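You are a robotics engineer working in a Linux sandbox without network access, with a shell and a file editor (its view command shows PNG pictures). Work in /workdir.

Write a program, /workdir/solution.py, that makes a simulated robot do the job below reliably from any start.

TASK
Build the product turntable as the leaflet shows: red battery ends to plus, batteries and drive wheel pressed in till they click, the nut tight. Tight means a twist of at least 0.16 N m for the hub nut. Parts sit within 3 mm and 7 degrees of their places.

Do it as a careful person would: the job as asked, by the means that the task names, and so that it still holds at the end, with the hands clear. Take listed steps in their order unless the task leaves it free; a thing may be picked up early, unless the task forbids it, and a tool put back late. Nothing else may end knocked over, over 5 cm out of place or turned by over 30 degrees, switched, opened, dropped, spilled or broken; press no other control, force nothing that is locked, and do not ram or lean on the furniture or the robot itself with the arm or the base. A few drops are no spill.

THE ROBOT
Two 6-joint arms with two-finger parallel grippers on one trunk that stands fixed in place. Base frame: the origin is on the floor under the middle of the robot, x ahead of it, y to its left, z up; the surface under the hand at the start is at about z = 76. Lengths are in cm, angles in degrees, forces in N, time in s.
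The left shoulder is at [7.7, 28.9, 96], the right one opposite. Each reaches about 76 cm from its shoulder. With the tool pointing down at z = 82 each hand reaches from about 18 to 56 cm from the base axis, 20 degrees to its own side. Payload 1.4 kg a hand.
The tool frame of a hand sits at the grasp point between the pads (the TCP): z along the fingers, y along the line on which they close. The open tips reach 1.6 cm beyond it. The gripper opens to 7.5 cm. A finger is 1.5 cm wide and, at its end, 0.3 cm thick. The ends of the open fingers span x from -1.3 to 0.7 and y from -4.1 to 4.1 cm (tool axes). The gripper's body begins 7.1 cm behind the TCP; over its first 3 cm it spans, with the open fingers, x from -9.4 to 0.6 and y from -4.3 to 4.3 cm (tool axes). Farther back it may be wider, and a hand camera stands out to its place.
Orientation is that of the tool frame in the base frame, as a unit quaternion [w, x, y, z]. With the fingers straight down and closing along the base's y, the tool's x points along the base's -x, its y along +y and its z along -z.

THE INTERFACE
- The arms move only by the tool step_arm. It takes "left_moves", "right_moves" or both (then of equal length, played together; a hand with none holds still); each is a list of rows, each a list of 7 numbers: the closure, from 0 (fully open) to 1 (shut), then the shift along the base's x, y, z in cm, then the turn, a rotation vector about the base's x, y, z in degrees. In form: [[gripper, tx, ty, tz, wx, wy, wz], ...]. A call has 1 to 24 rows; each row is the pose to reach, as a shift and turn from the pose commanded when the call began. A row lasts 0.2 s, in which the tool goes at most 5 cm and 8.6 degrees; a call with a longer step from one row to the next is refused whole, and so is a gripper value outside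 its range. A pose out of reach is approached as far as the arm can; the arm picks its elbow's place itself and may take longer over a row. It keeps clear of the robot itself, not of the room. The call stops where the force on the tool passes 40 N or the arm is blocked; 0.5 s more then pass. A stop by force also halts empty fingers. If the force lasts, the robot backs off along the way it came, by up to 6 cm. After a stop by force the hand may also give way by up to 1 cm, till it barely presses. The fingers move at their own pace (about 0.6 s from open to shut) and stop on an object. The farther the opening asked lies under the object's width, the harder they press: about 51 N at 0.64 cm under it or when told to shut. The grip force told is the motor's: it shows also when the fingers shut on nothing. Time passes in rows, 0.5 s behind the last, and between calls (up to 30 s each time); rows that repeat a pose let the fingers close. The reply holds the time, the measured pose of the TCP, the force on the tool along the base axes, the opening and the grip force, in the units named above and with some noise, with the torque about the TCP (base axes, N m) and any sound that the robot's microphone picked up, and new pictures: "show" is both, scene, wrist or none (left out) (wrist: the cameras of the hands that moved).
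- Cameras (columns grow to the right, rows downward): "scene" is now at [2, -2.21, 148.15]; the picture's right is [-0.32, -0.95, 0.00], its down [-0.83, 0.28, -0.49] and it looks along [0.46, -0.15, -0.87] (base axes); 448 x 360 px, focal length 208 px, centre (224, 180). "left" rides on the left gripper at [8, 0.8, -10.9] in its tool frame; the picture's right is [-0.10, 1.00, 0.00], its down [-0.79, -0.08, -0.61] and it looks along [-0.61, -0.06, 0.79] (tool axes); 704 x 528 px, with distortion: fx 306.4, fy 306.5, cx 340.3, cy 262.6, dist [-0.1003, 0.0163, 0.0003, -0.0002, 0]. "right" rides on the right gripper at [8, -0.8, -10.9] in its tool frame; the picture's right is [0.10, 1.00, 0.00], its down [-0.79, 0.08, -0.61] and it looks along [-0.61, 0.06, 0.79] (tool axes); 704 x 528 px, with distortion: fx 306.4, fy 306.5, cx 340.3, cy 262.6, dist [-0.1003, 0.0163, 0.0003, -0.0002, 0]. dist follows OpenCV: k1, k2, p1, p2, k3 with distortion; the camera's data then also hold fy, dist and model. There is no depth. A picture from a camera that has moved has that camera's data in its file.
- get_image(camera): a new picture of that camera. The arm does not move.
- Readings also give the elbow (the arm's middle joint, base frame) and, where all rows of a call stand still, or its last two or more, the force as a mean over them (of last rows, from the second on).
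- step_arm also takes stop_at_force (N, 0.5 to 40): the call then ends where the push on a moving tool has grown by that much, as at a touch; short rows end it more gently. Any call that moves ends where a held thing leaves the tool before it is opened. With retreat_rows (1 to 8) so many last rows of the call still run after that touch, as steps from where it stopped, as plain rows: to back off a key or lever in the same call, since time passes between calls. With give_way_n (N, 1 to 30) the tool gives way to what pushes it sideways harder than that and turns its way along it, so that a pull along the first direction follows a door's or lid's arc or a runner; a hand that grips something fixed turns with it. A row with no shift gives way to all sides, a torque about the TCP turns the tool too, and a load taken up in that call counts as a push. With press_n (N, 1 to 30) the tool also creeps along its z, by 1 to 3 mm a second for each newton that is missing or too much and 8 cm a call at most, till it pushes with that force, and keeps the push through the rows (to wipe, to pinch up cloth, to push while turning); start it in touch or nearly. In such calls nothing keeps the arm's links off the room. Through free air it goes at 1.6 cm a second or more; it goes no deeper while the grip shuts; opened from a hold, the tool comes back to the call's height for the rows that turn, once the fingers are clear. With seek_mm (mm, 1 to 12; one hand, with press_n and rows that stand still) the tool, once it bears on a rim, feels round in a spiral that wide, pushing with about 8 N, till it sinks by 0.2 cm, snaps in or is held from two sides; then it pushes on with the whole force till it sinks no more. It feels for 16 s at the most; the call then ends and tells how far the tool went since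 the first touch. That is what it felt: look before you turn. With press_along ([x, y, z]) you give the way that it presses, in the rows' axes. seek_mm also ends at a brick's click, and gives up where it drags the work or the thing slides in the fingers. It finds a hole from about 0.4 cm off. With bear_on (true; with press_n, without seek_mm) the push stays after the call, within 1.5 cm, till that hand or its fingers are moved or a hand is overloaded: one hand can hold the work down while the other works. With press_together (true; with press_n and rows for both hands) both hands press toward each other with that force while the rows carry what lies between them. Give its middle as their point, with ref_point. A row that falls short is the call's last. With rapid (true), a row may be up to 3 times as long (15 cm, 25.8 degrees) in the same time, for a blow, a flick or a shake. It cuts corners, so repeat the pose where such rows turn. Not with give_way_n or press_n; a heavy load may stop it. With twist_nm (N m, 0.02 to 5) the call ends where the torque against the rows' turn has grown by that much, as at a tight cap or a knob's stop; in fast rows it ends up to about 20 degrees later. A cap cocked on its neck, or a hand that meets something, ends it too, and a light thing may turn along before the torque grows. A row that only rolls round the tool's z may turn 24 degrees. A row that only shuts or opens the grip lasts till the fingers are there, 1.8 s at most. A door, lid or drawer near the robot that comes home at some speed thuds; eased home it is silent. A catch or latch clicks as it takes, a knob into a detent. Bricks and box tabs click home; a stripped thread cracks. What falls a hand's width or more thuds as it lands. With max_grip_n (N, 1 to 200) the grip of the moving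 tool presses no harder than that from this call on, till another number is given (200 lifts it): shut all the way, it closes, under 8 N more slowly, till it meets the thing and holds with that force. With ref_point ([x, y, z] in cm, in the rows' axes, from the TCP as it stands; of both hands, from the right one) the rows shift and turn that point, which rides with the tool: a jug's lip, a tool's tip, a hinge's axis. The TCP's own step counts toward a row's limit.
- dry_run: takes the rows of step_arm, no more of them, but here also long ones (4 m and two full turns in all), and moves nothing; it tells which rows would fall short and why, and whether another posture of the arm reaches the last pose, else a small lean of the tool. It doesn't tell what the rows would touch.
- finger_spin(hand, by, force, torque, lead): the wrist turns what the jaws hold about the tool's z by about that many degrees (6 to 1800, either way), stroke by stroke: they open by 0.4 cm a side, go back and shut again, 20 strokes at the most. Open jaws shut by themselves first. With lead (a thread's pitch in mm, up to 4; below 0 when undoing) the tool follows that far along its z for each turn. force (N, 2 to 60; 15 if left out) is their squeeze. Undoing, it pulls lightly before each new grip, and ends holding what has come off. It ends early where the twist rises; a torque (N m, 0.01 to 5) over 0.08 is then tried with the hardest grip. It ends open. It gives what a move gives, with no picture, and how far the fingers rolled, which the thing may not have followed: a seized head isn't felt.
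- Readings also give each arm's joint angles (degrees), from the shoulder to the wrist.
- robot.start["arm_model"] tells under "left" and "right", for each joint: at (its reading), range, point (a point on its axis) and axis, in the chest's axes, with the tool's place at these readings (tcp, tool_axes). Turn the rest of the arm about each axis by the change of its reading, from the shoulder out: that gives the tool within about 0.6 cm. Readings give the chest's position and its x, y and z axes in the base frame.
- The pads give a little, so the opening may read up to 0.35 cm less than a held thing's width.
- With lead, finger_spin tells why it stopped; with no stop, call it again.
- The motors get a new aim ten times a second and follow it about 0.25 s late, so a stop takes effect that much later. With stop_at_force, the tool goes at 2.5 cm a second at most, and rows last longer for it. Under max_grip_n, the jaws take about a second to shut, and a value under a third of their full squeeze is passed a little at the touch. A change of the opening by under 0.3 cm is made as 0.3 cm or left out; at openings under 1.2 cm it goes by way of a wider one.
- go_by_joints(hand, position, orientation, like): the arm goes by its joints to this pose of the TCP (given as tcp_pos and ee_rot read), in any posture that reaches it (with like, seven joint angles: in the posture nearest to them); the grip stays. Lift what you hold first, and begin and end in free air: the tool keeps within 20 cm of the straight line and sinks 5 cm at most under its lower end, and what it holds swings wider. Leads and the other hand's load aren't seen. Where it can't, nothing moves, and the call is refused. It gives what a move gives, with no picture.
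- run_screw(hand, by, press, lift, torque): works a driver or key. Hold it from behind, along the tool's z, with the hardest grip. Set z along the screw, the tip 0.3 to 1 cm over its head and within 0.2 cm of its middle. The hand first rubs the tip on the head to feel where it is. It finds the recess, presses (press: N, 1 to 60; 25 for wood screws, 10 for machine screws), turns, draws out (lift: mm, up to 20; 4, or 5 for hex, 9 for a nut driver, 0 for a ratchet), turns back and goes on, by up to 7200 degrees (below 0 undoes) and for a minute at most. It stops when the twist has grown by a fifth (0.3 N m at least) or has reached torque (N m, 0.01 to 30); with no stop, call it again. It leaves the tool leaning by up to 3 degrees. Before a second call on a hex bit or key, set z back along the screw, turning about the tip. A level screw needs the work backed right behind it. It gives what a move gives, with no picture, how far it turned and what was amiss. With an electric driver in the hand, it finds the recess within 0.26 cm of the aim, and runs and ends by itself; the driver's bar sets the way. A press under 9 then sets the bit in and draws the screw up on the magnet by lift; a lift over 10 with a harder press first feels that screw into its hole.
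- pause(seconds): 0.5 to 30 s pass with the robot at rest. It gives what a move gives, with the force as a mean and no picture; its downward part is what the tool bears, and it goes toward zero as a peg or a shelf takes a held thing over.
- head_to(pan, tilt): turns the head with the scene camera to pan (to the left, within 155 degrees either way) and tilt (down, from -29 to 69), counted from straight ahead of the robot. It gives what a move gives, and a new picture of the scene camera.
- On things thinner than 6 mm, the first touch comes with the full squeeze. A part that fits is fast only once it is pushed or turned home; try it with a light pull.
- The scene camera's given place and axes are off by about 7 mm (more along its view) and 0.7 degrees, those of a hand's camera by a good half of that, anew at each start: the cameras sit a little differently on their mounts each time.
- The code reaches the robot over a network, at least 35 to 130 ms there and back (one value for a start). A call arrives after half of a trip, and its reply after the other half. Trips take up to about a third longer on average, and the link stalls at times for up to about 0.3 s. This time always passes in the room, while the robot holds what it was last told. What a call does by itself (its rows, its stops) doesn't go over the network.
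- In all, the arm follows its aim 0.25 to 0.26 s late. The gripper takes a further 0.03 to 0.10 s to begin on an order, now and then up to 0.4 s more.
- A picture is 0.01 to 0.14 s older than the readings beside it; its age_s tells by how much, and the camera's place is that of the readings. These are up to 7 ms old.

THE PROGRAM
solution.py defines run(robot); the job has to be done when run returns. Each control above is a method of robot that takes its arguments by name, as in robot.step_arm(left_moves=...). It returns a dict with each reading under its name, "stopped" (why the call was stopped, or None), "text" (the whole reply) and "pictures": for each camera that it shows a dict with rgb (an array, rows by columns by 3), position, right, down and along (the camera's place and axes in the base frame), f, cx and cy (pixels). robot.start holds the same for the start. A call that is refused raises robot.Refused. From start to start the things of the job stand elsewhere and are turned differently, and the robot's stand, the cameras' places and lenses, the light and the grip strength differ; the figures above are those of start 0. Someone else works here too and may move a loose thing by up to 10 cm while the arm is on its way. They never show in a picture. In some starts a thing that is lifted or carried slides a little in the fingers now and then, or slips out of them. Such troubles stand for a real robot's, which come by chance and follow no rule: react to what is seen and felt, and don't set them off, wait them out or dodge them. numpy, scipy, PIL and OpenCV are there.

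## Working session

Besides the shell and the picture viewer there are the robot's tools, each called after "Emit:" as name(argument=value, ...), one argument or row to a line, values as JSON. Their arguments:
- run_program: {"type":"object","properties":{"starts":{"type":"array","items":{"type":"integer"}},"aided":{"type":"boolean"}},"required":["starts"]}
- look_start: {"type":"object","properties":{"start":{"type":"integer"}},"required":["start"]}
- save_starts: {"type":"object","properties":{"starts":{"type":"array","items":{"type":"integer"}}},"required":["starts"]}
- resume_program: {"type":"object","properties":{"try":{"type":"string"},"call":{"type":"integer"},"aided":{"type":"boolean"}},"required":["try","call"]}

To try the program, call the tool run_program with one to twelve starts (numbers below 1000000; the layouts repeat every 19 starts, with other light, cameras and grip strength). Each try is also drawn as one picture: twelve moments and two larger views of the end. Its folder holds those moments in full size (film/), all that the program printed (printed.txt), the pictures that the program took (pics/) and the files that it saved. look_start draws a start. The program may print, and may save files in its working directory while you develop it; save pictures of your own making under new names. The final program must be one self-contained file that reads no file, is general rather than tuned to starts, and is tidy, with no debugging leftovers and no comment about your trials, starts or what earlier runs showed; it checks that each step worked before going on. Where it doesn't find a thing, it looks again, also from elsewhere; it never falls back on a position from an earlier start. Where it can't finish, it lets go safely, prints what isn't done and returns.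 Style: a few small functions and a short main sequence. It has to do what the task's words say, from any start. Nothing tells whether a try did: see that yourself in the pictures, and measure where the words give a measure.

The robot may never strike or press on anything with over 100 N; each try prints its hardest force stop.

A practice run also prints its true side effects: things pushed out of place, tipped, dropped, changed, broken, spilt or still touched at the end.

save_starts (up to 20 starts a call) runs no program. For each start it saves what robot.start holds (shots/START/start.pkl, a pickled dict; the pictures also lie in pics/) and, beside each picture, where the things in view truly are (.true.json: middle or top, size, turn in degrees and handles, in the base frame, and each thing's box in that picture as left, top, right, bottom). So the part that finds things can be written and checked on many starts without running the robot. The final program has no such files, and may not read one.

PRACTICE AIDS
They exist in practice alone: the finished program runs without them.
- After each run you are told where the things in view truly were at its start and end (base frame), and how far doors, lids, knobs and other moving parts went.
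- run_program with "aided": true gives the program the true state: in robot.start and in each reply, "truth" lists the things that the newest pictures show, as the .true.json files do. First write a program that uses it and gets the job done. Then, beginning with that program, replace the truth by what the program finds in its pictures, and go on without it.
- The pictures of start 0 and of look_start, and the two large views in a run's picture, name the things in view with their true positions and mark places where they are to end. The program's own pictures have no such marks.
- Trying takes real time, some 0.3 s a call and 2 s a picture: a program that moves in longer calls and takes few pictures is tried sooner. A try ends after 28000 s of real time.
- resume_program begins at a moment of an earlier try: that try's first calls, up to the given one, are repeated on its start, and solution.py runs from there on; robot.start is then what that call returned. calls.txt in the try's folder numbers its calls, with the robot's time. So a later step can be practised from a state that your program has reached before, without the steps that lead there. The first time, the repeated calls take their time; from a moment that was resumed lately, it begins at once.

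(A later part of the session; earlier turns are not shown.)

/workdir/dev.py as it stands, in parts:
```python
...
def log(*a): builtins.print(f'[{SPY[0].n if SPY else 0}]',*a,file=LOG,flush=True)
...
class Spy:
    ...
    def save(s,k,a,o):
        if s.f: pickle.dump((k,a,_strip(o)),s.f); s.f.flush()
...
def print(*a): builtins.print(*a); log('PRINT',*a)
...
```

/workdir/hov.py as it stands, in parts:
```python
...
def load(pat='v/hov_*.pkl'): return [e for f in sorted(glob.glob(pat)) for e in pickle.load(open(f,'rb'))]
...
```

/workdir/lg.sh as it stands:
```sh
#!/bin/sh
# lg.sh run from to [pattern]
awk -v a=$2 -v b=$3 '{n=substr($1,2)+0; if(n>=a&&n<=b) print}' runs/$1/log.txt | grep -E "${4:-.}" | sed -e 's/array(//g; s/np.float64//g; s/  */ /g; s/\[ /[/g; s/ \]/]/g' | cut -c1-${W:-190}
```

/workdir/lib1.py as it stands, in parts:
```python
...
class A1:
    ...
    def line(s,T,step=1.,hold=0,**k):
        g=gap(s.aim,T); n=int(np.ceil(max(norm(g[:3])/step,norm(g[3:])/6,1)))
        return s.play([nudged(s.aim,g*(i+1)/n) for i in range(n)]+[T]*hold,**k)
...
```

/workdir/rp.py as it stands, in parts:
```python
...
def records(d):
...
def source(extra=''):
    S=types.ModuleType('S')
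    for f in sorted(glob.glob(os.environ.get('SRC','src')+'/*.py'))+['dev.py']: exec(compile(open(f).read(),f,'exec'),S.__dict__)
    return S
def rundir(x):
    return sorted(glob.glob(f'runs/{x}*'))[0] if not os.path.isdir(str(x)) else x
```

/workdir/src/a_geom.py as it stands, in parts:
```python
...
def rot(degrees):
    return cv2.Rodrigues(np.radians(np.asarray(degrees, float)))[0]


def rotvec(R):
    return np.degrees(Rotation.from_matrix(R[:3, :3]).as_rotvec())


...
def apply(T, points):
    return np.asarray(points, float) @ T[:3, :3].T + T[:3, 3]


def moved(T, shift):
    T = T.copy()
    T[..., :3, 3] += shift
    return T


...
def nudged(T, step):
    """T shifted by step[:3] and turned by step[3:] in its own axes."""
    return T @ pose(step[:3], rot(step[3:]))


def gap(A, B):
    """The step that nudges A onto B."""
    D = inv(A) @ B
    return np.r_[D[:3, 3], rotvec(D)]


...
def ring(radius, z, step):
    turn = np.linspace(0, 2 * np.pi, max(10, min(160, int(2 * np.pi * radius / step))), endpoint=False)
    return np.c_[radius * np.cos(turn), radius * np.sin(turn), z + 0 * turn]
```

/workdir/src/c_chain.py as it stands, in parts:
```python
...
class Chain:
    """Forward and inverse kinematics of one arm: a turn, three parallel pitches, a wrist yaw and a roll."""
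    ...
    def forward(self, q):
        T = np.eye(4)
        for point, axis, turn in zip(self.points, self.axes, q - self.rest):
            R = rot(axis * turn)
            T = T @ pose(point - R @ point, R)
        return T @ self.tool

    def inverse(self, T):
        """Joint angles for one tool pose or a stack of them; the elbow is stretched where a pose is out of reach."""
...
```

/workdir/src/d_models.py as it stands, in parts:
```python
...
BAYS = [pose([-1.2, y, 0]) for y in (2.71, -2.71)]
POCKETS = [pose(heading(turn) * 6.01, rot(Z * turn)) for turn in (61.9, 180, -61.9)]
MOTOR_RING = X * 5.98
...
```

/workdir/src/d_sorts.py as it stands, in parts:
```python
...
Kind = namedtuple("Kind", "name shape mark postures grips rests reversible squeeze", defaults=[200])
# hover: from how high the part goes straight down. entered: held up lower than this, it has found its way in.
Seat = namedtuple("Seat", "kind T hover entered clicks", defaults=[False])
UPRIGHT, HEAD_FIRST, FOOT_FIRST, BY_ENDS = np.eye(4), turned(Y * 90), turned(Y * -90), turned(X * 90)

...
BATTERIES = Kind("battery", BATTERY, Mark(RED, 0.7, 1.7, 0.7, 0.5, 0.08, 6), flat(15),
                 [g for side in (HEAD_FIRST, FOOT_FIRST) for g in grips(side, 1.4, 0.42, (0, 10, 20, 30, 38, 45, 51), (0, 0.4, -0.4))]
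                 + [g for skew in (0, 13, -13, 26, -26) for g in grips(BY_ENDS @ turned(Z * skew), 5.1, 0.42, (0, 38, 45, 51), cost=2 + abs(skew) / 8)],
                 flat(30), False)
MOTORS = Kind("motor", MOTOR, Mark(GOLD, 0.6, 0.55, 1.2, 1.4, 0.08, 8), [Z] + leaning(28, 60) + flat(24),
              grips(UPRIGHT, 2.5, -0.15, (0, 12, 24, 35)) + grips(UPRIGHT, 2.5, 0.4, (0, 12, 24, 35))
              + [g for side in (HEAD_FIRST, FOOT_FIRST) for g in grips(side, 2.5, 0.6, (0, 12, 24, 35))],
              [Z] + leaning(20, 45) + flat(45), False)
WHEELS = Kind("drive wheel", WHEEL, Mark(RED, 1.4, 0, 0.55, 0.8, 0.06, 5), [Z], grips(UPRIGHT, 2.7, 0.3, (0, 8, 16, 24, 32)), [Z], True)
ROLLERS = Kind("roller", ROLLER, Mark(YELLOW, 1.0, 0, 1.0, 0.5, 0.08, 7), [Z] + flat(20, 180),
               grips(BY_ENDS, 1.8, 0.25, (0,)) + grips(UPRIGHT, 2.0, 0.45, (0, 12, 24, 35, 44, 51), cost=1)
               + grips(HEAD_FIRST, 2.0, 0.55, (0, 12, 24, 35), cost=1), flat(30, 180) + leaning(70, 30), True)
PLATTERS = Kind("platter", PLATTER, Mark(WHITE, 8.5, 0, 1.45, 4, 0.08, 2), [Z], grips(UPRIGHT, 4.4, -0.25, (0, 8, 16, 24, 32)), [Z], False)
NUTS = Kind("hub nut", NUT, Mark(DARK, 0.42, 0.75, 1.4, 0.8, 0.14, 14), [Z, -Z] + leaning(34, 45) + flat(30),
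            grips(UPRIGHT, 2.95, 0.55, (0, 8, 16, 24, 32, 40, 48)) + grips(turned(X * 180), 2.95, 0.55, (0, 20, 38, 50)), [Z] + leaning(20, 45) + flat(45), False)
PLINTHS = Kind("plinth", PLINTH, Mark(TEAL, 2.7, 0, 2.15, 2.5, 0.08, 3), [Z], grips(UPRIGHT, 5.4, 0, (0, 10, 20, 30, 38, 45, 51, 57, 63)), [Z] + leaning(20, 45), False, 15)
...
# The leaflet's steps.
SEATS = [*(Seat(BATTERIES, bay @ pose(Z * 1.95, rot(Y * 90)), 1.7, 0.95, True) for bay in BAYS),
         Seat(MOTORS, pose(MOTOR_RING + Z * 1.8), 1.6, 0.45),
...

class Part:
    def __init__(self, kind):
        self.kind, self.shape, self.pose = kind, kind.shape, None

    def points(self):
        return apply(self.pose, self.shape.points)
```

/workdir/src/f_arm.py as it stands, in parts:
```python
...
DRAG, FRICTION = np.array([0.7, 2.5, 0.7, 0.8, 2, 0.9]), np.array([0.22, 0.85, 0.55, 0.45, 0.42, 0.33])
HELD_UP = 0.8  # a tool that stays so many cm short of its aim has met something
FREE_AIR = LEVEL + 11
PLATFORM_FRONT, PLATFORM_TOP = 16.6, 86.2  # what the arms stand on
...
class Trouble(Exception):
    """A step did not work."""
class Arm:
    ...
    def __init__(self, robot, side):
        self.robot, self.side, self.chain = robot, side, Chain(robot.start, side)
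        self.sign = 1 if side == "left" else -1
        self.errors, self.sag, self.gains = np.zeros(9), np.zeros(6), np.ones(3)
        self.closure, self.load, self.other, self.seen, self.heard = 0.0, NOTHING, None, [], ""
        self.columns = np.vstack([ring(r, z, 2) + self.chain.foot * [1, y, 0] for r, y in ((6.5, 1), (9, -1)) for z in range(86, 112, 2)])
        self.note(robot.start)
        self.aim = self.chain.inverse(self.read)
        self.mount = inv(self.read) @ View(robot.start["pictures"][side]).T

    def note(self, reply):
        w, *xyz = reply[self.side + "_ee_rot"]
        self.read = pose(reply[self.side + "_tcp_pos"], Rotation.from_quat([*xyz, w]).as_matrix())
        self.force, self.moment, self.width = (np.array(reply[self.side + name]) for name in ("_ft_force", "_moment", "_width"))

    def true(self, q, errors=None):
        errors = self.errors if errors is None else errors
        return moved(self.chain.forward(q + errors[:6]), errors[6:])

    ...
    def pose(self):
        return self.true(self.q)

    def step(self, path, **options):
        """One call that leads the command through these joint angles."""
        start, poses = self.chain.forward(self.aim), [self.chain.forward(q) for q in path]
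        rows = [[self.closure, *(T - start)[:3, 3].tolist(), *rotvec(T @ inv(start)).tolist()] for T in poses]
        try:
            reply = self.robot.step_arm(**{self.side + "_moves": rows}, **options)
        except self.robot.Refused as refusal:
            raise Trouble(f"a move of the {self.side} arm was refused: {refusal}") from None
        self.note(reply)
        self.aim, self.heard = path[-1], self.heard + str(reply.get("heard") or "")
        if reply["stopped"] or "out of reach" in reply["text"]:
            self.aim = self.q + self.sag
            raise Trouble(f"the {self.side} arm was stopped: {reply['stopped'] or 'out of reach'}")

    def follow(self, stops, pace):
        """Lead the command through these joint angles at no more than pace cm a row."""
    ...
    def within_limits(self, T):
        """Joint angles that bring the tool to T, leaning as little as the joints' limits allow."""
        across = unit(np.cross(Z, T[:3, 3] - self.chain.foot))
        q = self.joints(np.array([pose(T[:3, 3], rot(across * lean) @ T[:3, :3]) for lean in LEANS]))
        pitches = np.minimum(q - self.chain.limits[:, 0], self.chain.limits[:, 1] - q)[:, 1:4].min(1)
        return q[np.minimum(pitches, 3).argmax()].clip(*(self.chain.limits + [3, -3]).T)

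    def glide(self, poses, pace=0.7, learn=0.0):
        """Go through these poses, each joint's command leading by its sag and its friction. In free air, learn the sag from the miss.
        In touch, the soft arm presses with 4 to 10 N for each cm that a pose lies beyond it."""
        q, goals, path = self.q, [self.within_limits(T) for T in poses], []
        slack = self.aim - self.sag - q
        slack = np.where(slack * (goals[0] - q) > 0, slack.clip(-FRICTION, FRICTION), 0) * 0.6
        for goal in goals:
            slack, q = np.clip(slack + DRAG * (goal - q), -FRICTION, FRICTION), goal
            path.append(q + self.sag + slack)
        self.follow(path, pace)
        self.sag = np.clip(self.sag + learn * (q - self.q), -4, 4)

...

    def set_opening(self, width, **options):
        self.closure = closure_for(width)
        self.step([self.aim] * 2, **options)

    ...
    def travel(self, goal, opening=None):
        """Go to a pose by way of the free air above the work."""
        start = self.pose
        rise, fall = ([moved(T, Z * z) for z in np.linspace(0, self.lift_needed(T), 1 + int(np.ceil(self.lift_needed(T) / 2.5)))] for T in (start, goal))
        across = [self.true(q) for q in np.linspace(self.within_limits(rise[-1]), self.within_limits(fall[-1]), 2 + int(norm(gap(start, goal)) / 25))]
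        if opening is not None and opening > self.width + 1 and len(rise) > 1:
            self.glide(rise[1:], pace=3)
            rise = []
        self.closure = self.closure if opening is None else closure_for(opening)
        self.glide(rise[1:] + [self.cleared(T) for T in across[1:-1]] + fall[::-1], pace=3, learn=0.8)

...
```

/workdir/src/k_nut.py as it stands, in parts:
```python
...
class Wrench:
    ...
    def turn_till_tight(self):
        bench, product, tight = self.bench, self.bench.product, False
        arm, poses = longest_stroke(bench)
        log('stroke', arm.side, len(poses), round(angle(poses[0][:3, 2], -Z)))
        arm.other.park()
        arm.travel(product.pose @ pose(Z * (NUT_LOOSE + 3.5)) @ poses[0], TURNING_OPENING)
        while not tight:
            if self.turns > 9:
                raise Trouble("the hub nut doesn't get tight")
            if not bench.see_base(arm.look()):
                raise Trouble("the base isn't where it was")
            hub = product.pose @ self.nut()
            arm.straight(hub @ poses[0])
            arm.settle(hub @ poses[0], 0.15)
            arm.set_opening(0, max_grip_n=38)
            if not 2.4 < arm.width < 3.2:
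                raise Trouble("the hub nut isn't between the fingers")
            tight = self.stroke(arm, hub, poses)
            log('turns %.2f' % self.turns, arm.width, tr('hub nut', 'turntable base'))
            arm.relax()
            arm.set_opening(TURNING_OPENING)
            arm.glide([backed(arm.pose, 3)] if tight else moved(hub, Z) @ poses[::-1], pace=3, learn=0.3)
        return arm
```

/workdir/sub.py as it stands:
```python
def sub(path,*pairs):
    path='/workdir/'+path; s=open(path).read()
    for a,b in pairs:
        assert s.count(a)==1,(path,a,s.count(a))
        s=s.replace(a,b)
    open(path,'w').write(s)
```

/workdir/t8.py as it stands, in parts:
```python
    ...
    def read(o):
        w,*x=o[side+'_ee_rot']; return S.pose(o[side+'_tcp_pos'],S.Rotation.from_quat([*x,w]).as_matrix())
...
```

View /workdir/v/a.png

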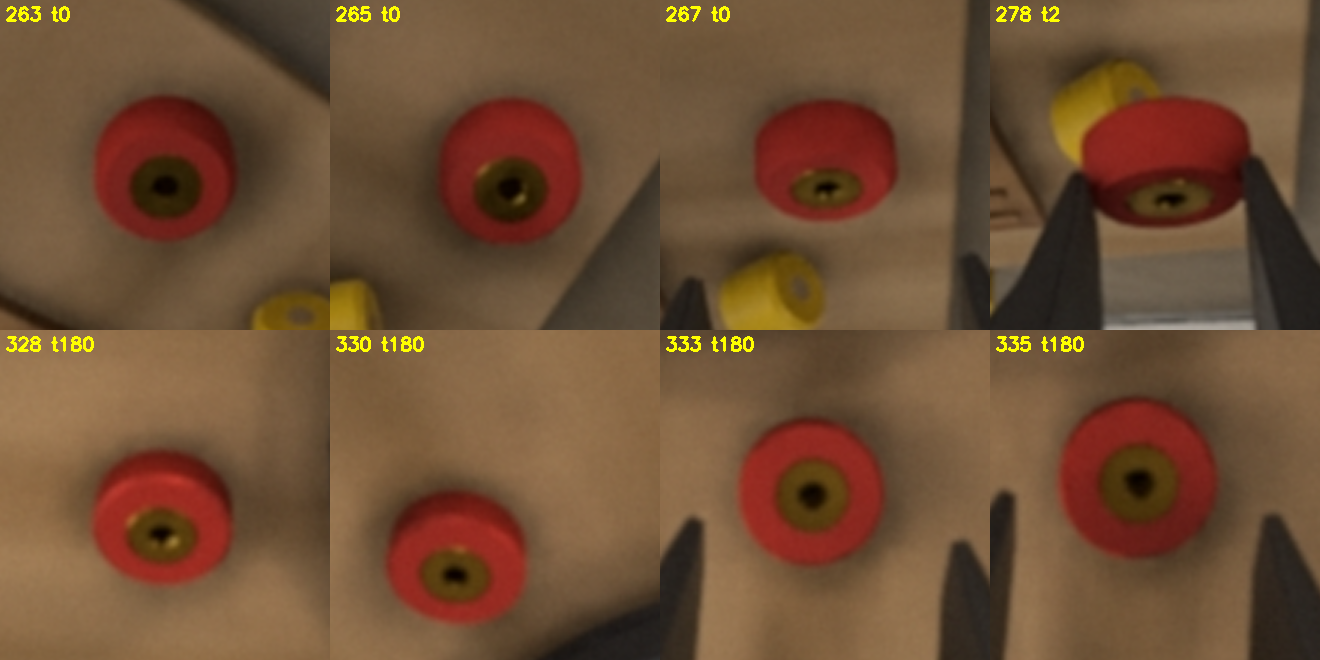

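```bash
cd /workdir && W=150 ./lg.sh 032_start41 290 313 'sunk|rub |press'; W=150 ./lg.sh 032_start44 190 214 'sunk|rub |press';  W=150 ./lg.sh 032_start50 350 374 'sunk|rub |press'; W=200 ./lg.sh 032_start41 152 172 '>>|plan|fused'; python - <<'E'
from dv import *
rec=records(rundir('032_start41'))
for i in range(153,159):
    k,a,o=rec[i]; print(i,k,len(a.get('right_moves',[])),o.get('right_tcp_pos'),o.get('right_ee_rot'),o.get('right_joint angles'),o.get('left_tcp_pos'))
print(rec[158][2]['text'][:900]); print(rec[0][2]['arm_model']['right']['range'], rec[0][2]['arm_model']['right']['point'])
E
```

```text
[302] sunk -0.09 [-2.4 5.5 2.6] [0.12 0.09 -0.1] [([5.92, 0.07, 3.8]), 1)]
[303] press 1.2 [1.4 -8.8 6.3] [0.03 -0.04 0.02] 
[304] press 1.7 [0. -3.1 7.] [0.05 0.01 -0.06] 
[305] press 2.2 [-3.2 5.7 7.9] [-0. 0.03 -0.15] 
[306] press 2.7 [-1.9 -2.2 9.1] [0.02 0.01 -0.13] 
[307] press 3.2 [-1.4 1.1 9.5] [-0. 0. -0.18] 
[308] press 3.7 [-3.5 0.9 10.2] [0.01 0. -0.23] 
[309] press 4.2 [-4.7 3.5 11.8] [0.01 -0.01 -0.28] 
[310] press 4.7 [-3.7 1. 12.7] [-0.01 -0.03 -0.37] 
[311] press 5.2 [-4.6 2.6 14.3] [-0.03 -0.03 -0.41] 
[312] press 5.7 [-4.4 -0.4 16.8] [-0.05 -0.04 -0.5] snap
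[205] sunk 0.03 [-3.3 2.9 4.] [0.07 0.04 0.03] [([6.03, 0.07, 3.8]), 2)]
[206] press 1.2 [0.8 -4.3 6.1] [-0.01 -0.01 -0.02] 
[207] press 1.7 [-6.4 3.1 7.7] [-0.03 -0.01 -0.14] 
[208] press 2.2 [-6.4 4. 9.] [-0.01 -0.02 -0.15] 
[209] press 2.7 [-3. 2. 8.9] [-0.01 -0.04 -0.16] 
[210] press 3.2 [-0.5 -6.5 11.4] [-0.05 -0.12 -0.16] 
[211] press 3.7 [-2.7 -2.5 11.7] [-0.03 -0.11 -0.25] 
[212] press 4.2 [-3.6 -1.2 13.8] [-0.06 -0.1 -0.32] 
[213] press 4.7 [-4. -0.4 14.7] [-0.1 -0.11 -0.4] snap
[369] sunk 0.12 [-0.4 -0.9 6.3] [0.06 0.07 0.12] [([5.91, 0.01, 3.8]), 1)]
[370] press 1.2 [-2.9 -2.5 9.2] [-0.04 0.07 -0.02] 
[371] press 1.7 [-1.5 -1.4 11.3] [-0.1 0.17 -0.07] 
[372] press 2.2 [-0.4 -1.8 12.4] [-0.1 0.18 -0.11] 
[373] press 2.7 [-1. -3.9 14.4] [-0.08 0.16 -0.22] snap
[157] fused [30.02 -0.62 77.53] [-1. 0.02 0.02] 0.72 [([29.7, -2.0, 77.2], 86.0, 90)]
[157] plan motor to 70 right grip 27 take 2.4 end 1.4 total 12.7 direct inf [57.1 -30.87 78.21] [0.34 0. 0.94]
[158] >> step_arm None right hand out of reach, approached as far as the arm can: row 19 (row 19: the arm would meet the robot's body; short by 1.7 cm and 0.0 degrees)
[168] fused [30.04 -0.68 77.71] [-1. 0.02 0.02] 0.7 [([29.7, -2.0, 77.2], 86.0, 90)]
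[168] plan motor to 71 right grip 27 take 3.4 end 1.4 total 13.4 direct inf [57.1 -30.87 78.21] [0.24 0.24 0.94]
[169] >> step_arm None right hand out of reach, approached as far as the arm can: row 19 (row 19: the arm would meet the robot's body; short by 1.7 cm and 0.0 degrees)
153 step_arm 4 [39.94, -13.52, 89.61] [0.324, -0.111, 0.936, -0.078] [35.0, 9.1, 0.0, 119.5, 20.4, 114.7, 14.4] [28.63, 44.27, 97.83]
154 step_arm 9 [31.4, -1.61, 83.38] [0.072, 0.02, 0.997, -0.029] [46.9, 33.5, 0.0, 94.0, 49.4, 98.3, 48.9] [28.63, 44.27, 97.84]
155 get_image 0 None None None None
156 step_arm 24 [29.25, -1.87, 83.16] [-0.028, 0.729, -0.682, -0.059] [52.0, 30.7, 0.0, 99.2, 46.3, 83.5, -41.6] [28.62, 44.27, 97.84]
157 get_image 0 None None None None
158 step_arm 20 [28.07, -2.28, 86.14] [0.046, 0.956, -0.019, 0.288] [72.5, 19.4, 0.0, 123.9, 31.9, 123.7, -106.7] [28.6, 44.26, 97.85]
time_s: 301.7
left_tcp_pos: [28.6, 44.26, 97.85]
left_ee_rot: [0.057, 0.008, 0.998, -0.006]
left_ft_force: [0.6, 0.0, 0.2]
left_moment: [0.02, -0.02, 0.06]
left_width: 1.96
left_grip_force: 0.1
left_joint angles: [-29.8, 2.3, 0.0, 101.9, 70.6, 86.2, -30.6]
left_elbow: [8.6, 31.5, 122.4]
right_tcp_pos: [28.07, -2.28, 86.14]
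right_ee_rot: [0.046, 0.956, -0.019, 0.288]
right_ft_force: [1.4, -0.5, 2.1]
right_moment: [-0.08, 0.1, 0.0]
right_width: 3.71
right_grip_force: 0.0
right_joint angles: [72.5, 19.4, 0.0, 123.9, 31.9, 123.7, -106.7]
right_elbow: [9.2, -19.71, 120.9]
right hand out of reach, approached as far as the arm can: row 19 (row 19: the arm would meet the robot's body; short by 1.7 cm and 0.0 degrees)
right joints allow a turn about the tool's z of: [0.0, 0.0]
chest position: [0.02, 0.0, 95.99]
chest axes: [[1.0, 0.0, 0.0], [0.0, 1.0, 0.0], [0.0, 0.0, 1.0]]
head pan, tilt: [0.0, 
[[-148.0, 173.0], [-88.0, 118.0], [0.0, 0.0], [2.0, 175.0], [-88.0, 88.0], [2.0, 178.0], [-118.0, 118.0]] [[6.0, -30.0, -4.09], [7.77, -29.06, 0.0], [7.77, -29.06, 0.0], [11.77, -26.95, 26.01], [34.06, -15.17, 27.02], [37.44, -13.39, 19.55], [33.88, -15.23, 16.09]]
```

```bash
cd /workdir && cat t40.py; cat mkj.py | head -40; cat rp.py; sed -n 1,60p t30.py
```

```text
"""t40.py RUN side a b : commanded vs measured joints and positions (readings)"""
from dv import *
S=source(); d=rundir(sys.argv[1]); side=sys.argv[2]; a,b=map(int,sys.argv[3:5]); rec=records(d)
ch=S.Chain(rec[0][2],side)
def rd(o):
    w,*xyz=o[side+'_ee_rot']; return S.pose(o[side+'_tcp_pos'],S.Rotation.from_quat([*xyz,w]).as_matrix())
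C=rd(rec[0][2])
for i,(k,ar,o) in enumerate(rec[:b+1]):
    m=ar.get(side+'_moves') if k=='step_arm' else None
    if m and 'refused' not in o:
        r=np.array(m[-1]); C=S.pose(C[:3,3]+r[1:4],S.rot(r[4:])@C[:3,:3])
        if o.get('stopped') or 'out of reach' in o['text']: C=rd(o)
        if i>=a:
            T=rd(o); print(i,len(m),'pos',T[:3,3],'cmd-pos',(C-T)[:3,3],'q',ch.inverse(T).round(1),'cmd-q',(ch.inverse(C)-ch.inverse(T)).round(2),'F',o[side+'_ft_force'])
    elif i>=a and k=='get_image': print(i,'image')
"""joint data of recorded runs -> v/joints.pkl"""
from dv import *
S=source(); out={}
for d in sorted(glob.glob('runs/03[2-9]_*')):
  rec=records(d)
  for side in('left','right'):
    ch=S.Chain(rec[0][2],side)
    def rd(o):
        w,*xyz=o[side+'_ee_rot']; return S.pose(o[side+'_tcp_pos'],S.Rotation.from_quat([*xyz,w]).as_matrix())
    C=rd(rec[0][2]); q=ch.inverse(C); rows=[]
    for i,(k,ar,o) in enumerate(rec):
        m=ar.get(side+'_moves') if k=='step_arm' else None
        if m and 'refused' not in o:
            Cs=np.array([C]+[S.pose(C[:3,3]+r[1:4],S.rot(np.array(r[4:]))@C[:3,:3]) for r in m]); C=Cs[-1]; bad=bool(o.get('stopped') or 'out of reach' in o['text'])
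            if bad: C=rd(o)
            T=rd(o); rows.append(dict(i=i,cmd=ch.inverse(Cs),q0=q,q=ch.inverse(T),T=T,F=np.array(o[side+'_ft_force']),bad=bad,grip=m[-1][0],t=o['time_s'])); q=rows[-1]['q']
        elif side+'_tcp_pos' in o: q=ch.inverse(rd(o))
    out[d[5:],side]=rows
pickle.dump(out,open('v/joints.pkl','wb'))
"""Replay of a recorded run: from rp import *; S,robot=load('runs/010_start0')"""
import os,pickle,glob,sys,cv2,numpy as np,types
os.environ['REPLAY']='1'
class Refused(Exception): pass
class End(BaseException): pass
def records(d):
    out=[]
    with open(d+'/calls.pkl','rb') as f:
        while True:
            try: out.append(pickle.load(f))
            except EOFError: break
    files={c:sorted(glob.glob(f'{d}/pics/*_{c}.png'),key=lambda p:int(os.path.basename(p).split('_')[0])) for c in('scene','left','right')}
    for k,a,o in out[::-1]:
        for c,p in (o.get('pictures') or {}).items(): p['file']=files[c].pop() if files[c] else None
    return out
def with_rgb(o):
    o=dict(o)
    if o.get('pictures'): o['pictures']={c:dict(p,rgb=cv2.imread(p['file'])[...,::-1].copy()) for c,p in o['pictures'].items()}
    return o
class Robot:
    Refused=Refused
    def __init__(s,d,stop=10**9): s.rec=records(d); s.start=with_rgb(s.rec[0][2]); s.i=0; s.stop=stop; s.warned=False
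    def __getattr__(s,k):
        def f(**a):
            s.i+=1
            if s.i>=len(s.rec) or s.i>s.stop: raise End()
            n,b,o=s.rec[s.i]
            if n!=k: print('replay: call',s.i,'was',n,'now',k); raise End()
            if not s.warned and any(key.endswith('moves') and (np.shape(a[key])!=np.shape(b.get(key)) or abs(np.array(a[key])-b[key]).max()>.05) for key in a):
                print('replay: diverges at',s.i); s.warned=True
            if 'refused' in o: raise Refused(o['refused'])
            return with_rgb(o)
        return f
def module(path='solution.py'):
    S=types.ModuleType('S'); exec(compile(open(path).read(),path,'exec'),S.__dict__); return S
def source(extra=''):
    S=types.ModuleType('S')
    for f in sorted(glob.glob(os.environ.get('SRC','src')+'/*.py'))+['dev.py']: exec(compile(open(f).read(),f,'exec'),S.__dict__)
    return S
def rundir(x):
    return sorted(glob.glob(f'runs/{x}*'))[0] if not os.path.isdir(str(x)) else x
# planner on the surveyed states of run 030
from dv import *
import time
S=source(); Z=S.Z
S.log=lambda *a: msgs.append(a)
for s in sys.argv[1:]:
    b=S.load_state(None,f'runs/030_start{s}/state_1.pkl'); out=[]; t0=time.time()
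    for a in b.arms: a.columns=np.vstack([S.ring(r, z, 2) + a.chain.foot * [1, y, 0] for r, y in ((6.5, 1), (9, -1)) for z in range(86, 112, 2)])
    for seat in S.SEATS:
        for k in range(4):
            part=S.easiest_part(b,seat.kind,0); msgs=[]
            try: c=S.plan(b,part,seat,0)
            except S.Trouble as e: out.append(seat.kind.name[:3]+':FAIL'); b.loose.remove(part); break
            m=msgs[-1]; w=m[7].split()
            if not c.to_seat or float(w[1])+float(w[3])>3: out.append(f"{seat.kind.name[:3]}{'' if c.to_seat else '>'}:{m[4][0]}{m[6]}({w[1]}+{w[3]})@{S.angle((c.start@c.grip.T)[:3,2],-Z):.0f}/{S.angle((c.end@c.grip.T)[:3,2],-Z):.0f}")
            if c.to_seat: b.loose.remove(part); b.product.fitted.append((part.shape,S.inv(b.product.pose)@c.end)); break
            a=c.end[:3,2]; a=Z if a[2]>.7 else S.unit(a*[1,1,0]); part.pose=S.along([*c.end[:2,3],76.8+part.shape.resting_height(a)],a)
        if seat.kind is S.NUTS:
            arm,st=S.longest_stroke(b); out.append(f'turn:{arm.side[0]}{len(st)*10-10}@{S.angle(st[0][:3,2],-Z):.0f}')
    print(s,int(s)%19,' '.join(out),'%.0fs'%(time.time()-t0),flush=True)
```

```bash
cd /workdir && cat > k1.py <<'E'
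"""regress joint stiffness: tau=J^T[F,M] vs cmd-q"""
from dv import *
S=source(); D=[]
for d in sorted(glob.glob('runs/032_*')):
  rec=records(d)
  ch={s:S.Chain(rec[0][2],s) for s in('left','right')}
  def rd(o,side):
        w,*xyz=o[side+'_ee_rot']; return S.pose(o[side+'_tcp_pos'],S.Rotation.from_quat([*xyz,w]).as_matrix())
  C={s:rd(rec[0][2],s) for s in ch}; ok={s:True for s in ch}
  for i,(k,ar,o) in enumerate(rec):
    if k!='step_arm' or 'refused' in o: continue
    side='left' if 'left_moves' in ar else 'right'; r=np.array(ar[side+'_moves'][-1]); C[side]=S.pose(C[side][:3,3]+r[1:4],S.rot(r[4:])@C[side][:3,:3])
    if 'out of reach' in o['text']: ok[side]=False
    if o.get('stopped'):
        C={s:rd(o,s) for s in ch}; ok={s:True for s in ch}; continue
    if not ok[side]: continue
    c=ch[side]; T=rd(o,side); q=c.inverse(T); T=c.forward(q)
    J=np.array([np.r_[(c.forward(q+e)-T)[:3,3]/100,np.radians(S.rotvec(c.forward(q+e)@S.inv(T)))] for e in np.eye(6)*.01])/np.radians(.01)
    D.append(np.r_[c.inverse(C[side])-q,J@np.r_[o[side+'_ft_force'],o[side+'_moment']],int(d[-2:])])
D=np.array(D); np.save('v/k.npy',D); print(D.shape)
for j in range(6):
    x,y=D[:,j],D[:,6+j]; m=abs(x)<12; p=np.polyfit(x[m],y[m],1); print(j,'Nm/deg %.3f off %.2f res %.2f spread %.2f'%(*p,np.std(y[m]-np.polyval(p,x[m])),np.std(y[m])),[round(np.polyfit(x[m&(D[:,12]==s)],y[m&(D[:,12]==s)],1)[0],3) for s in np.unique(D[:,12])])
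E
python k1.py
```

```text
(4233, 13)
0 Nm/deg -0.922 off -0.05 res 0.49 spread 0.55 [np.float64(-1.255), np.float64(-0.862), np.float64(-1.044), np.float64(-0.795), np.float64(-0.889), np.float64(-0.437), np.float64(-0.675), np.float64(-0.497)]
1 Nm/deg -0.832 off -0.17 res 1.12 spread 1.53 [np.float64(-1.097), np.float64(-0.625), np.float64(-1.039), np.float64(-0.662), np.float64(-0.61), np.float64(-0.376), np.float64(-0.732), np.float64(-0.5)]
2 Nm/deg -0.806 off -0.16 res 1.16 spread 1.33 [np.float64(-1.145), np.float64(-0.785), np.float64(-1.061), np.float64(-0.995), np.float64(-0.55), np.float64(-1.107), np.float64(-1.076), np.float64(-0.66)]
3 Nm/deg -0.077 off 0.01 res 1.00 spread 1.00 [np.float64(-0.082), np.float64(0.11), np.float64(-0.151), np.float64(0.151), np.float64(-0.092), np.float64(-0.19), np.float64(-0.029), np.float64(-0.08)]
4 Nm/deg -0.206 off -0.02 res 0.17 spread 0.23 [np.float64(-0.231), np.float64(-0.146), np.float64(-0.249), np.float64(-0.153), np.float64(-0.185), np.float64(-0.078), np.float64(-0.121), np.float64(-0.117)]
5 Nm/deg -0.105 off 0.00 res 0.15 spread 0.16 [np.float64(-0.176), np.float64(-0.033), np.float64(-0.165), np.float64(-0.088), np.float64(-0.043), np.float64(-0.085), np.float64(-0.041), np.float64(-0.051)]
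```

```bash
cd /workdir && python - <<'E'
import numpy as np
np.set_printoptions(suppress=True,precision=2,linewidth=200)
D=np.load('v/k.npy')
m=abs(D[:,1])>3
print(m.sum()); print(D[m][::2][:45])
E
```

```text
149
[[  0.16   3.07   1.62  -4.03   1.03  -0.25  -0.79  -4.11  -1.75   0.29  -0.38   0.2   40.  ]
 [  0.72   3.99   1.86  -5.04   2.05  -0.51  -2.2   -6.32  -3.28  -0.1   -0.33   0.15  40.  ]
 [  0.95   5.     1.97  -6.12   2.73  -0.61  -1.71  -7.24  -3.06   0.47  -0.76   0.28  40.  ]
 [  1.14   6.06   2.03  -7.15   3.37  -0.84  -2.5   -7.67  -2.75   0.92  -0.68   0.32  40.  ]
 [  0.41   3.31   1.16  -3.91   1.1   -0.67  -0.76  -4.09  -1.09   0.67  -0.61   0.33  40.  ]
 [  0.72   4.33   1.27  -5.03   2.13  -0.8   -1.45  -4.48  -1.2    0.71  -0.54   0.3   40.  ]
 [  1.23   5.13   1.22  -5.48   3.74  -1.2   -2.07  -6.77  -2.34   0.58  -0.97   0.39  40.  ]
 [  1.62   5.98   1.45  -6.66   5.08  -1.39  -2.13  -7.8   -2.24   0.99  -1.38   0.49  40.  ]
 [  0.49   3.46   1.84  -4.97   1.36  -0.36  -1.47  -5.03  -1.94   0.37  -0.49   0.29  40.  ]
 [  0.75   4.52   1.75  -5.74   2.17  -0.56  -1.71  -6.1   -1.85   0.85  -0.75   0.43  40.  ]
 [  1.28   5.25   2.03  -6.8    3.88  -0.79  -1.9   -7.45  -2.31   0.92  -1.11   0.44  40.  ]
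 [  1.7    6.16   2.03  -7.63   5.3   -1.22  -2.37  -7.78  -2.06   1.22  -1.21   0.5   40.  ]
 [  0.66   3.51   2.35  -4.83   1.67  -0.33  -1.32  -5.56  -2.56   0.16  -0.48   0.14  40.  ]
 [  0.72   4.58   2.56  -5.99   1.92  -0.46  -1.85  -6.34  -2.39   0.68  -0.54   0.24  40.  ]
 [  1.05   5.61   2.48  -6.79   2.83  -0.72  -1.84  -7.07  -2.32   1.03  -0.76   0.37  40.  ]
 [  1.36   6.41   2.91  -8.06   3.79  -1.11  -2.27  -9.45  -3.48   1.02  -1.17   0.41  40.  ]
 [  0.49   3.72   1.83  -4.7    1.44  -0.74  -1.19  -5.02  -1.6    0.71  -0.56   0.28  40.  ]
 [  0.69   4.74   1.99  -5.83   2.06  -0.88  -1.68  -6.42  -2.35   0.63  -0.74   0.32  40.  ]
 [  1.2    5.57   2.12  -6.76   3.6   -0.9   -1.89  -6.95  -2.07   1.05  -0.92   0.41  40.  ]
 [  1.53   6.48   2.28  -7.8    4.71  -1.19  -1.76  -7.98  -1.88   1.58  -1.34   0.59  40.  ]
 [  0.55   3.78   1.43  -4.09   1.77  -0.92  -0.86  -5.26  -1.     1.12  -0.87   0.39  40.  ]
 [  1.     4.66   1.64  -5.16   3.01  -0.88  -1.77  -5.83  -1.62   0.86  -0.8    0.39  40.  ]
 [  1.37   5.48   1.85  -6.21   4.34  -1.01  -1.83  -7.46  -1.88   1.18  -1.29   0.46  40.  ]
 [  1.8    6.44   1.67  -6.76   5.76  -1.51  -2.66  -8.43  -2.01   1.39  -1.43   0.56  40.  ]
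 [  0.56   5.94   1.49   2.99  -1.16  -3.96  -1.15  -8.59  -2.26  -0.66   0.17   0.75  40.  ]
 [ -0.25   5.83   2.48   5.4   -0.04   1.51   0.35  -8.27  -3.31  -1.06   0.02  -0.29  40.  ]
 [ -0.57   3.42   2.28  -4.96  -1.63  -0.47   1.45  -4.94  -2.24   0.27   0.3   -0.03  41.  ]
 [ -0.72   4.2    2.56  -6.    -2.11  -0.47   1.56  -6.26  -2.95   0.19   0.48  -0.07  41.  ]
 [ -1.04   4.9    2.8   -7.05  -3.15  -0.73   2.31  -8.56  -4.36  -0.17   0.63  -0.17  41.  ]
 [  0.25   3.82   1.26  -4.     0.97  -1.15  -1.15  -5.03  -1.99   0.32  -0.44   0.23  42.  ]
 [  0.55   4.87   1.08  -4.61   1.88  -1.34  -1.54  -5.74  -1.91   0.66  -0.53   0.27  42.  ]
 [  0.92   5.56   1.51  -5.84   3.23  -1.34  -1.43  -6.93  -2.04   1.02  -0.97   0.41  42.  ]
 [  1.11   5.45   1.6   -4.47   5.08  -1.58  -1.73  -7.54  -2.36   0.82  -1.18   0.17  42.  ]
 [  0.27   3.64   1.75  -3.78   1.1   -0.98  -0.81  -4.39  -1.45   0.52  -0.44   0.25  42.  ]
 [  0.58   4.48   2.    -4.87   2.11  -0.93  -1.61  -5.85  -1.93   0.69  -0.58   0.3   42.  ]
 [  0.94   5.4    1.98  -5.6    3.3   -1.1   -1.88  -6.99  -2.47   0.65  -0.79   0.3   42.  ]
 [  1.23   6.08   2.15  -5.69   4.55  -1.36  -1.98  -8.1   -1.91   1.53  -1.27   0.42  42.  ]
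 [  0.44   4.15   1.35  -3.61   1.79  -0.45  -1.55  -5.33  -2.25   0.1   -0.49   0.1   42.  ]
 [  0.77   5.05   1.33  -4.32   2.96  -0.6   -1.82  -6.99  -2.61   0.38  -0.84   0.15  42.  ]
 [  1.15   5.74   1.87  -5.77   4.24  -0.47  -1.9   -7.52  -2.27   0.87  -1.13   0.26  42.  ]
 [  0.53   3.49   0.5   -2.08   2.28  -0.26  -1.57  -4.3   -2.    -0.17  -0.51   0.01  42.  ]
 [  0.83   4.38   0.16  -2.44   3.3   -0.34  -2.13  -5.37  -2.14   0.09  -0.61   0.03  42.  ]
 [  1.01   5.36   0.67  -3.46   4.08  -0.57  -1.98  -6.06  -1.55   0.81  -0.99   0.19  42.  ]
 [ -0.1    4.79   2.29  -4.35  -2.5   -4.09  -0.52  -7.19  -2.54   0.43   0.31   0.73  42.  ]
 [  0.37   6.71   2.51  -5.49  -3.1   -7.19  -1.83 -10.01  -4.23   0.22   1.08   1.08  42.  ]]
```

```bash
cd /workdir && cp -r src old/src_ctx7 && : > ex.py
python - <<'E'
from sub import sub
sub('src/f_arm.py',
('''HELD_UP = 0.8  #''','''STIFFNESS = np.array([1.4, 1.4, 1.4, 0.18, 0.2, 0.18])  # N m for each degree of lead
HELD_UP = 0.8  #'''),
('''        self.errors, self.sag, self.gains = np.zeros(9), np.zeros(6), np.ones(3)
''','''        self.errors, self.gains = np.zeros(9), np.ones(3)
'''),
('''        self.columns = np.vstack([ring(r, z, 2) + self.chain.foot * [1, y, 0] for r, y in ((6.5, 1), (9, -1)) for z in range(86, 112, 2)])
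''','''        self.columns = np.vstack([ring(r, z, 2) + self.chain.foot * [1, y, 0] for r, y in ((6.5, 1), (9, -1)) for z in range(86, 112, 2)]
                                 + [[PLATFORM_FRONT - 0.5, y, PLATFORM_TOP - 0.5] for y in range(-45, 46, 2)])
'''),
('''        if reply["stopped"] or "out of reach" in reply["text"]:
            self.aim = self.q + self.sag
            raise Trouble(f"the {self.side} arm was stopped: {reply['stopped'] or 'out of reach'}")
''','''        if reply["stopped"]:
            self.other.note(reply)
            self.aim, self.other.aim = self.q, self.other.q
            raise Trouble(f"the {self.side} arm was stopped: {reply['stopped']}")
        if "out of reach" in reply["text"]:
            self.aim = self.q
            with suppress(self.robot.Refused):
                self.robot.go_by_joints(hand=self.side, position=reply[self.side + "_tcp_pos"], orientation=reply[self.side + "_ee_rot"],
                                        like=reply[self.side + "_joint angles"])
            raise Trouble(f"the {self.side} arm's aim is out of reach")
'''))
s=open('src/f_arm.py').read()
a=s.index('    def glide('); b=s.index('    def set_opening(')
s=s[:a]+'''    def glide(self, poses, pace=0.7, lead=0):
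        """Go through these poses, each joint's command leading by its friction. In touch, the soft arm presses
        with 3 to 10 N for each cm that a pose lies beyond it."""
        q, goals, path = self.q, [self.within_limits(T) for T in poses], []
        slack = self.aim - lead - q
        slack = np.where(slack * (goals[0] - q) > 0, slack.clip(-FRICTION, FRICTION), 0) * 0.6
        for goal in goals:
            slack, q = np.clip(slack + DRAG * (goal - q), -FRICTION, FRICTION), goal
            path.append(q + slack + lead)
        self.follow(path, pace)

    def straight(self, goal):
        """Go to a pose along a straight line."""
        start = self.pose
        step = gap(start, goal)
        self.glide([nudged(start, step * share) for share in np.linspace(0, 1, 2 + int(norm(step[:3]) / 0.6))[1:]])

    def settle(self, T, tolerance):
        """Come to rest at T. The joints stick, so it takes a few goes."""
        lead = np.zeros(6)
        for attempt in range(7):
            miss = (self.pose - T)[:3, 3]
            if norm(miss * [1, 1, 0.5]) < tolerance * (1 + attempt / 5) and norm(gap(self.pose, T)[3:]) < 1.5:
                break
            if attempt > 1 and norm(miss) > HELD_UP:
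                raise Trouble(f"the {self.side} arm doesn't get to its aim")
            lead += (attempt > 1) * 0.3 * (self.within_limits(T) - self.q).clip(-FRICTION, FRICTION)
            self.glide([T], lead=lead)
        log('settled', attempt, (self.pose - T)[:3, 3])

    def sink(self, goal, height, lowest):
        """Go down toward a goal from a height over it until the tool is held up."""
        while height > lowest and (self.pose - goal)[2, 3] - height < HELD_UP:
            height -= 0.5
            self.glide([moved(goal, Z * height)])
            log('sink', round(height, 2), (self.pose - goal)[:3, 3], self.force)

    def press_till_click(self, point):
        """Press straight down at a point of the load, harder and harder."""
        q, held = self.within_limits(moved(self.pose, -Z * 0.3)), apply(inv(self.pose), point)
        levers = np.array([apply(self.true(q) - self.true(q + step), held)[2] for step in np.eye(6)]) / np.radians(100)
        for force in range(8, 32, 4):
            if "snap" not in self.heard:
                self.follow([q + force * levers / STIFFNESS + FRICTION * np.tanh(levers / 0.03)], 0.7)
                log('press', force, self.force, self.moment, gap(self.true(q), self.pose), self.heard)
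        self.relax()
        return "snap" in self.heard

    def relax(self):
        self.follow([self.q], 0.7)

'''+s[b:]
s=s.replace('pace=3, learn=0.8)','pace=3)')
open('src/f_arm.py','w').write(s)
sub('src/k_nut.py',(', pace=3, learn=0.3)',', pace=3)'))

s=open('src/d_sorts.py').read()
a=s.index('# hover: from'); b=s.index('UPRIGHT, HEAD_FIRST')
s=s[:a]+'''# funnel: pairs of how far a part misses its seat and how high over it it is held up then.
Seat = namedtuple("Seat", "kind T funnel clicks", defaults=[False])
'''+s[b:]
a=s.index('SEATS = ['); b=s.index('\n\nclass Part')
s=s[:a]+'''SEATS = [*(Seat(BATTERIES, bay @ pose(Z * 1.95, rot(Y * 90)), [(0.13, 0.45), (0.16, 1.15)], True) for bay in BAYS),
         Seat(MOTORS, pose(MOTOR_RING + Z * 1.8), [(0.1, 0), (0.13, 0.9)]),
         Seat(WHEELS, pose(MOTOR_RING + Z * 3.7), [(0.16, 0.1), (0.2, 0.8), (0.35, 0.95)], True),
         *(Seat(ROLLERS, pocket @ pose(Z * 3.4, rot(Y * 90)), [(0.15, 0), (0.18, 0.55)]) for pocket in POCKETS),
         Seat(PLATTERS, pose(Z * 4.9), [(0.08, 0), (0.1, 2.15), (0.5, 2.15), (0.6, 3.7)]),
         Seat(NUTS, pose(Z * 8.0), [(0.13, 0), (0.17, 0.7)]),
         Seat(PLINTHS, pose(Z * 7.02), [(0.16, 0), (0.2, 1.48), (0.8, 1.48), (0.9, 3.2)])]
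'''+s[b:]
open('src/d_sorts.py','w').write(s)
E
grep -n "hover\|entered\|\.sag\|learn" src/*.py dev.py
```

```text
src/i_plan.py:56:    fitting = holds(bench.arms, kind, bench.product.pose @ seat.T, obstacles, LEAST_ROOM, seat.hover + 0.5, shuffle)
src/j_handle.py:79:    def bring(self, T, hover):
src/j_handle.py:80:        """Bring the part to hover cm over the pose T in the base, as the hand's camera sees both. The platter hides the base
src/j_handle.py:83:        over = product.pose @ moved(T, Z * hover) @ inv(self.hold)
src/j_handle.py:87:        arm.travel(product.pose @ moved(T, Z * (hover + 0.6)) @ inv(self.hold))
src/j_handle.py:89:            arm.settle(product.pose @ moved(T, Z * hover) @ inv(self.hold), 0.07)
src/j_handle.py:91:            miss = (inv(product.pose) @ self.part.pose - moved(T, Z * hover))[:3]
src/j_handle.py:101:        left = arm.sink(goal, up, seat.hover)
src/j_handle.py:104:            if left > seat.entered:
src/j_handle.py:109:        return -0.6 < left <= seat.entered and (not seat.clicks or arm.press_till_click(up))
src/j_handle.py:116:            self.bring(T, seat.hover)
```

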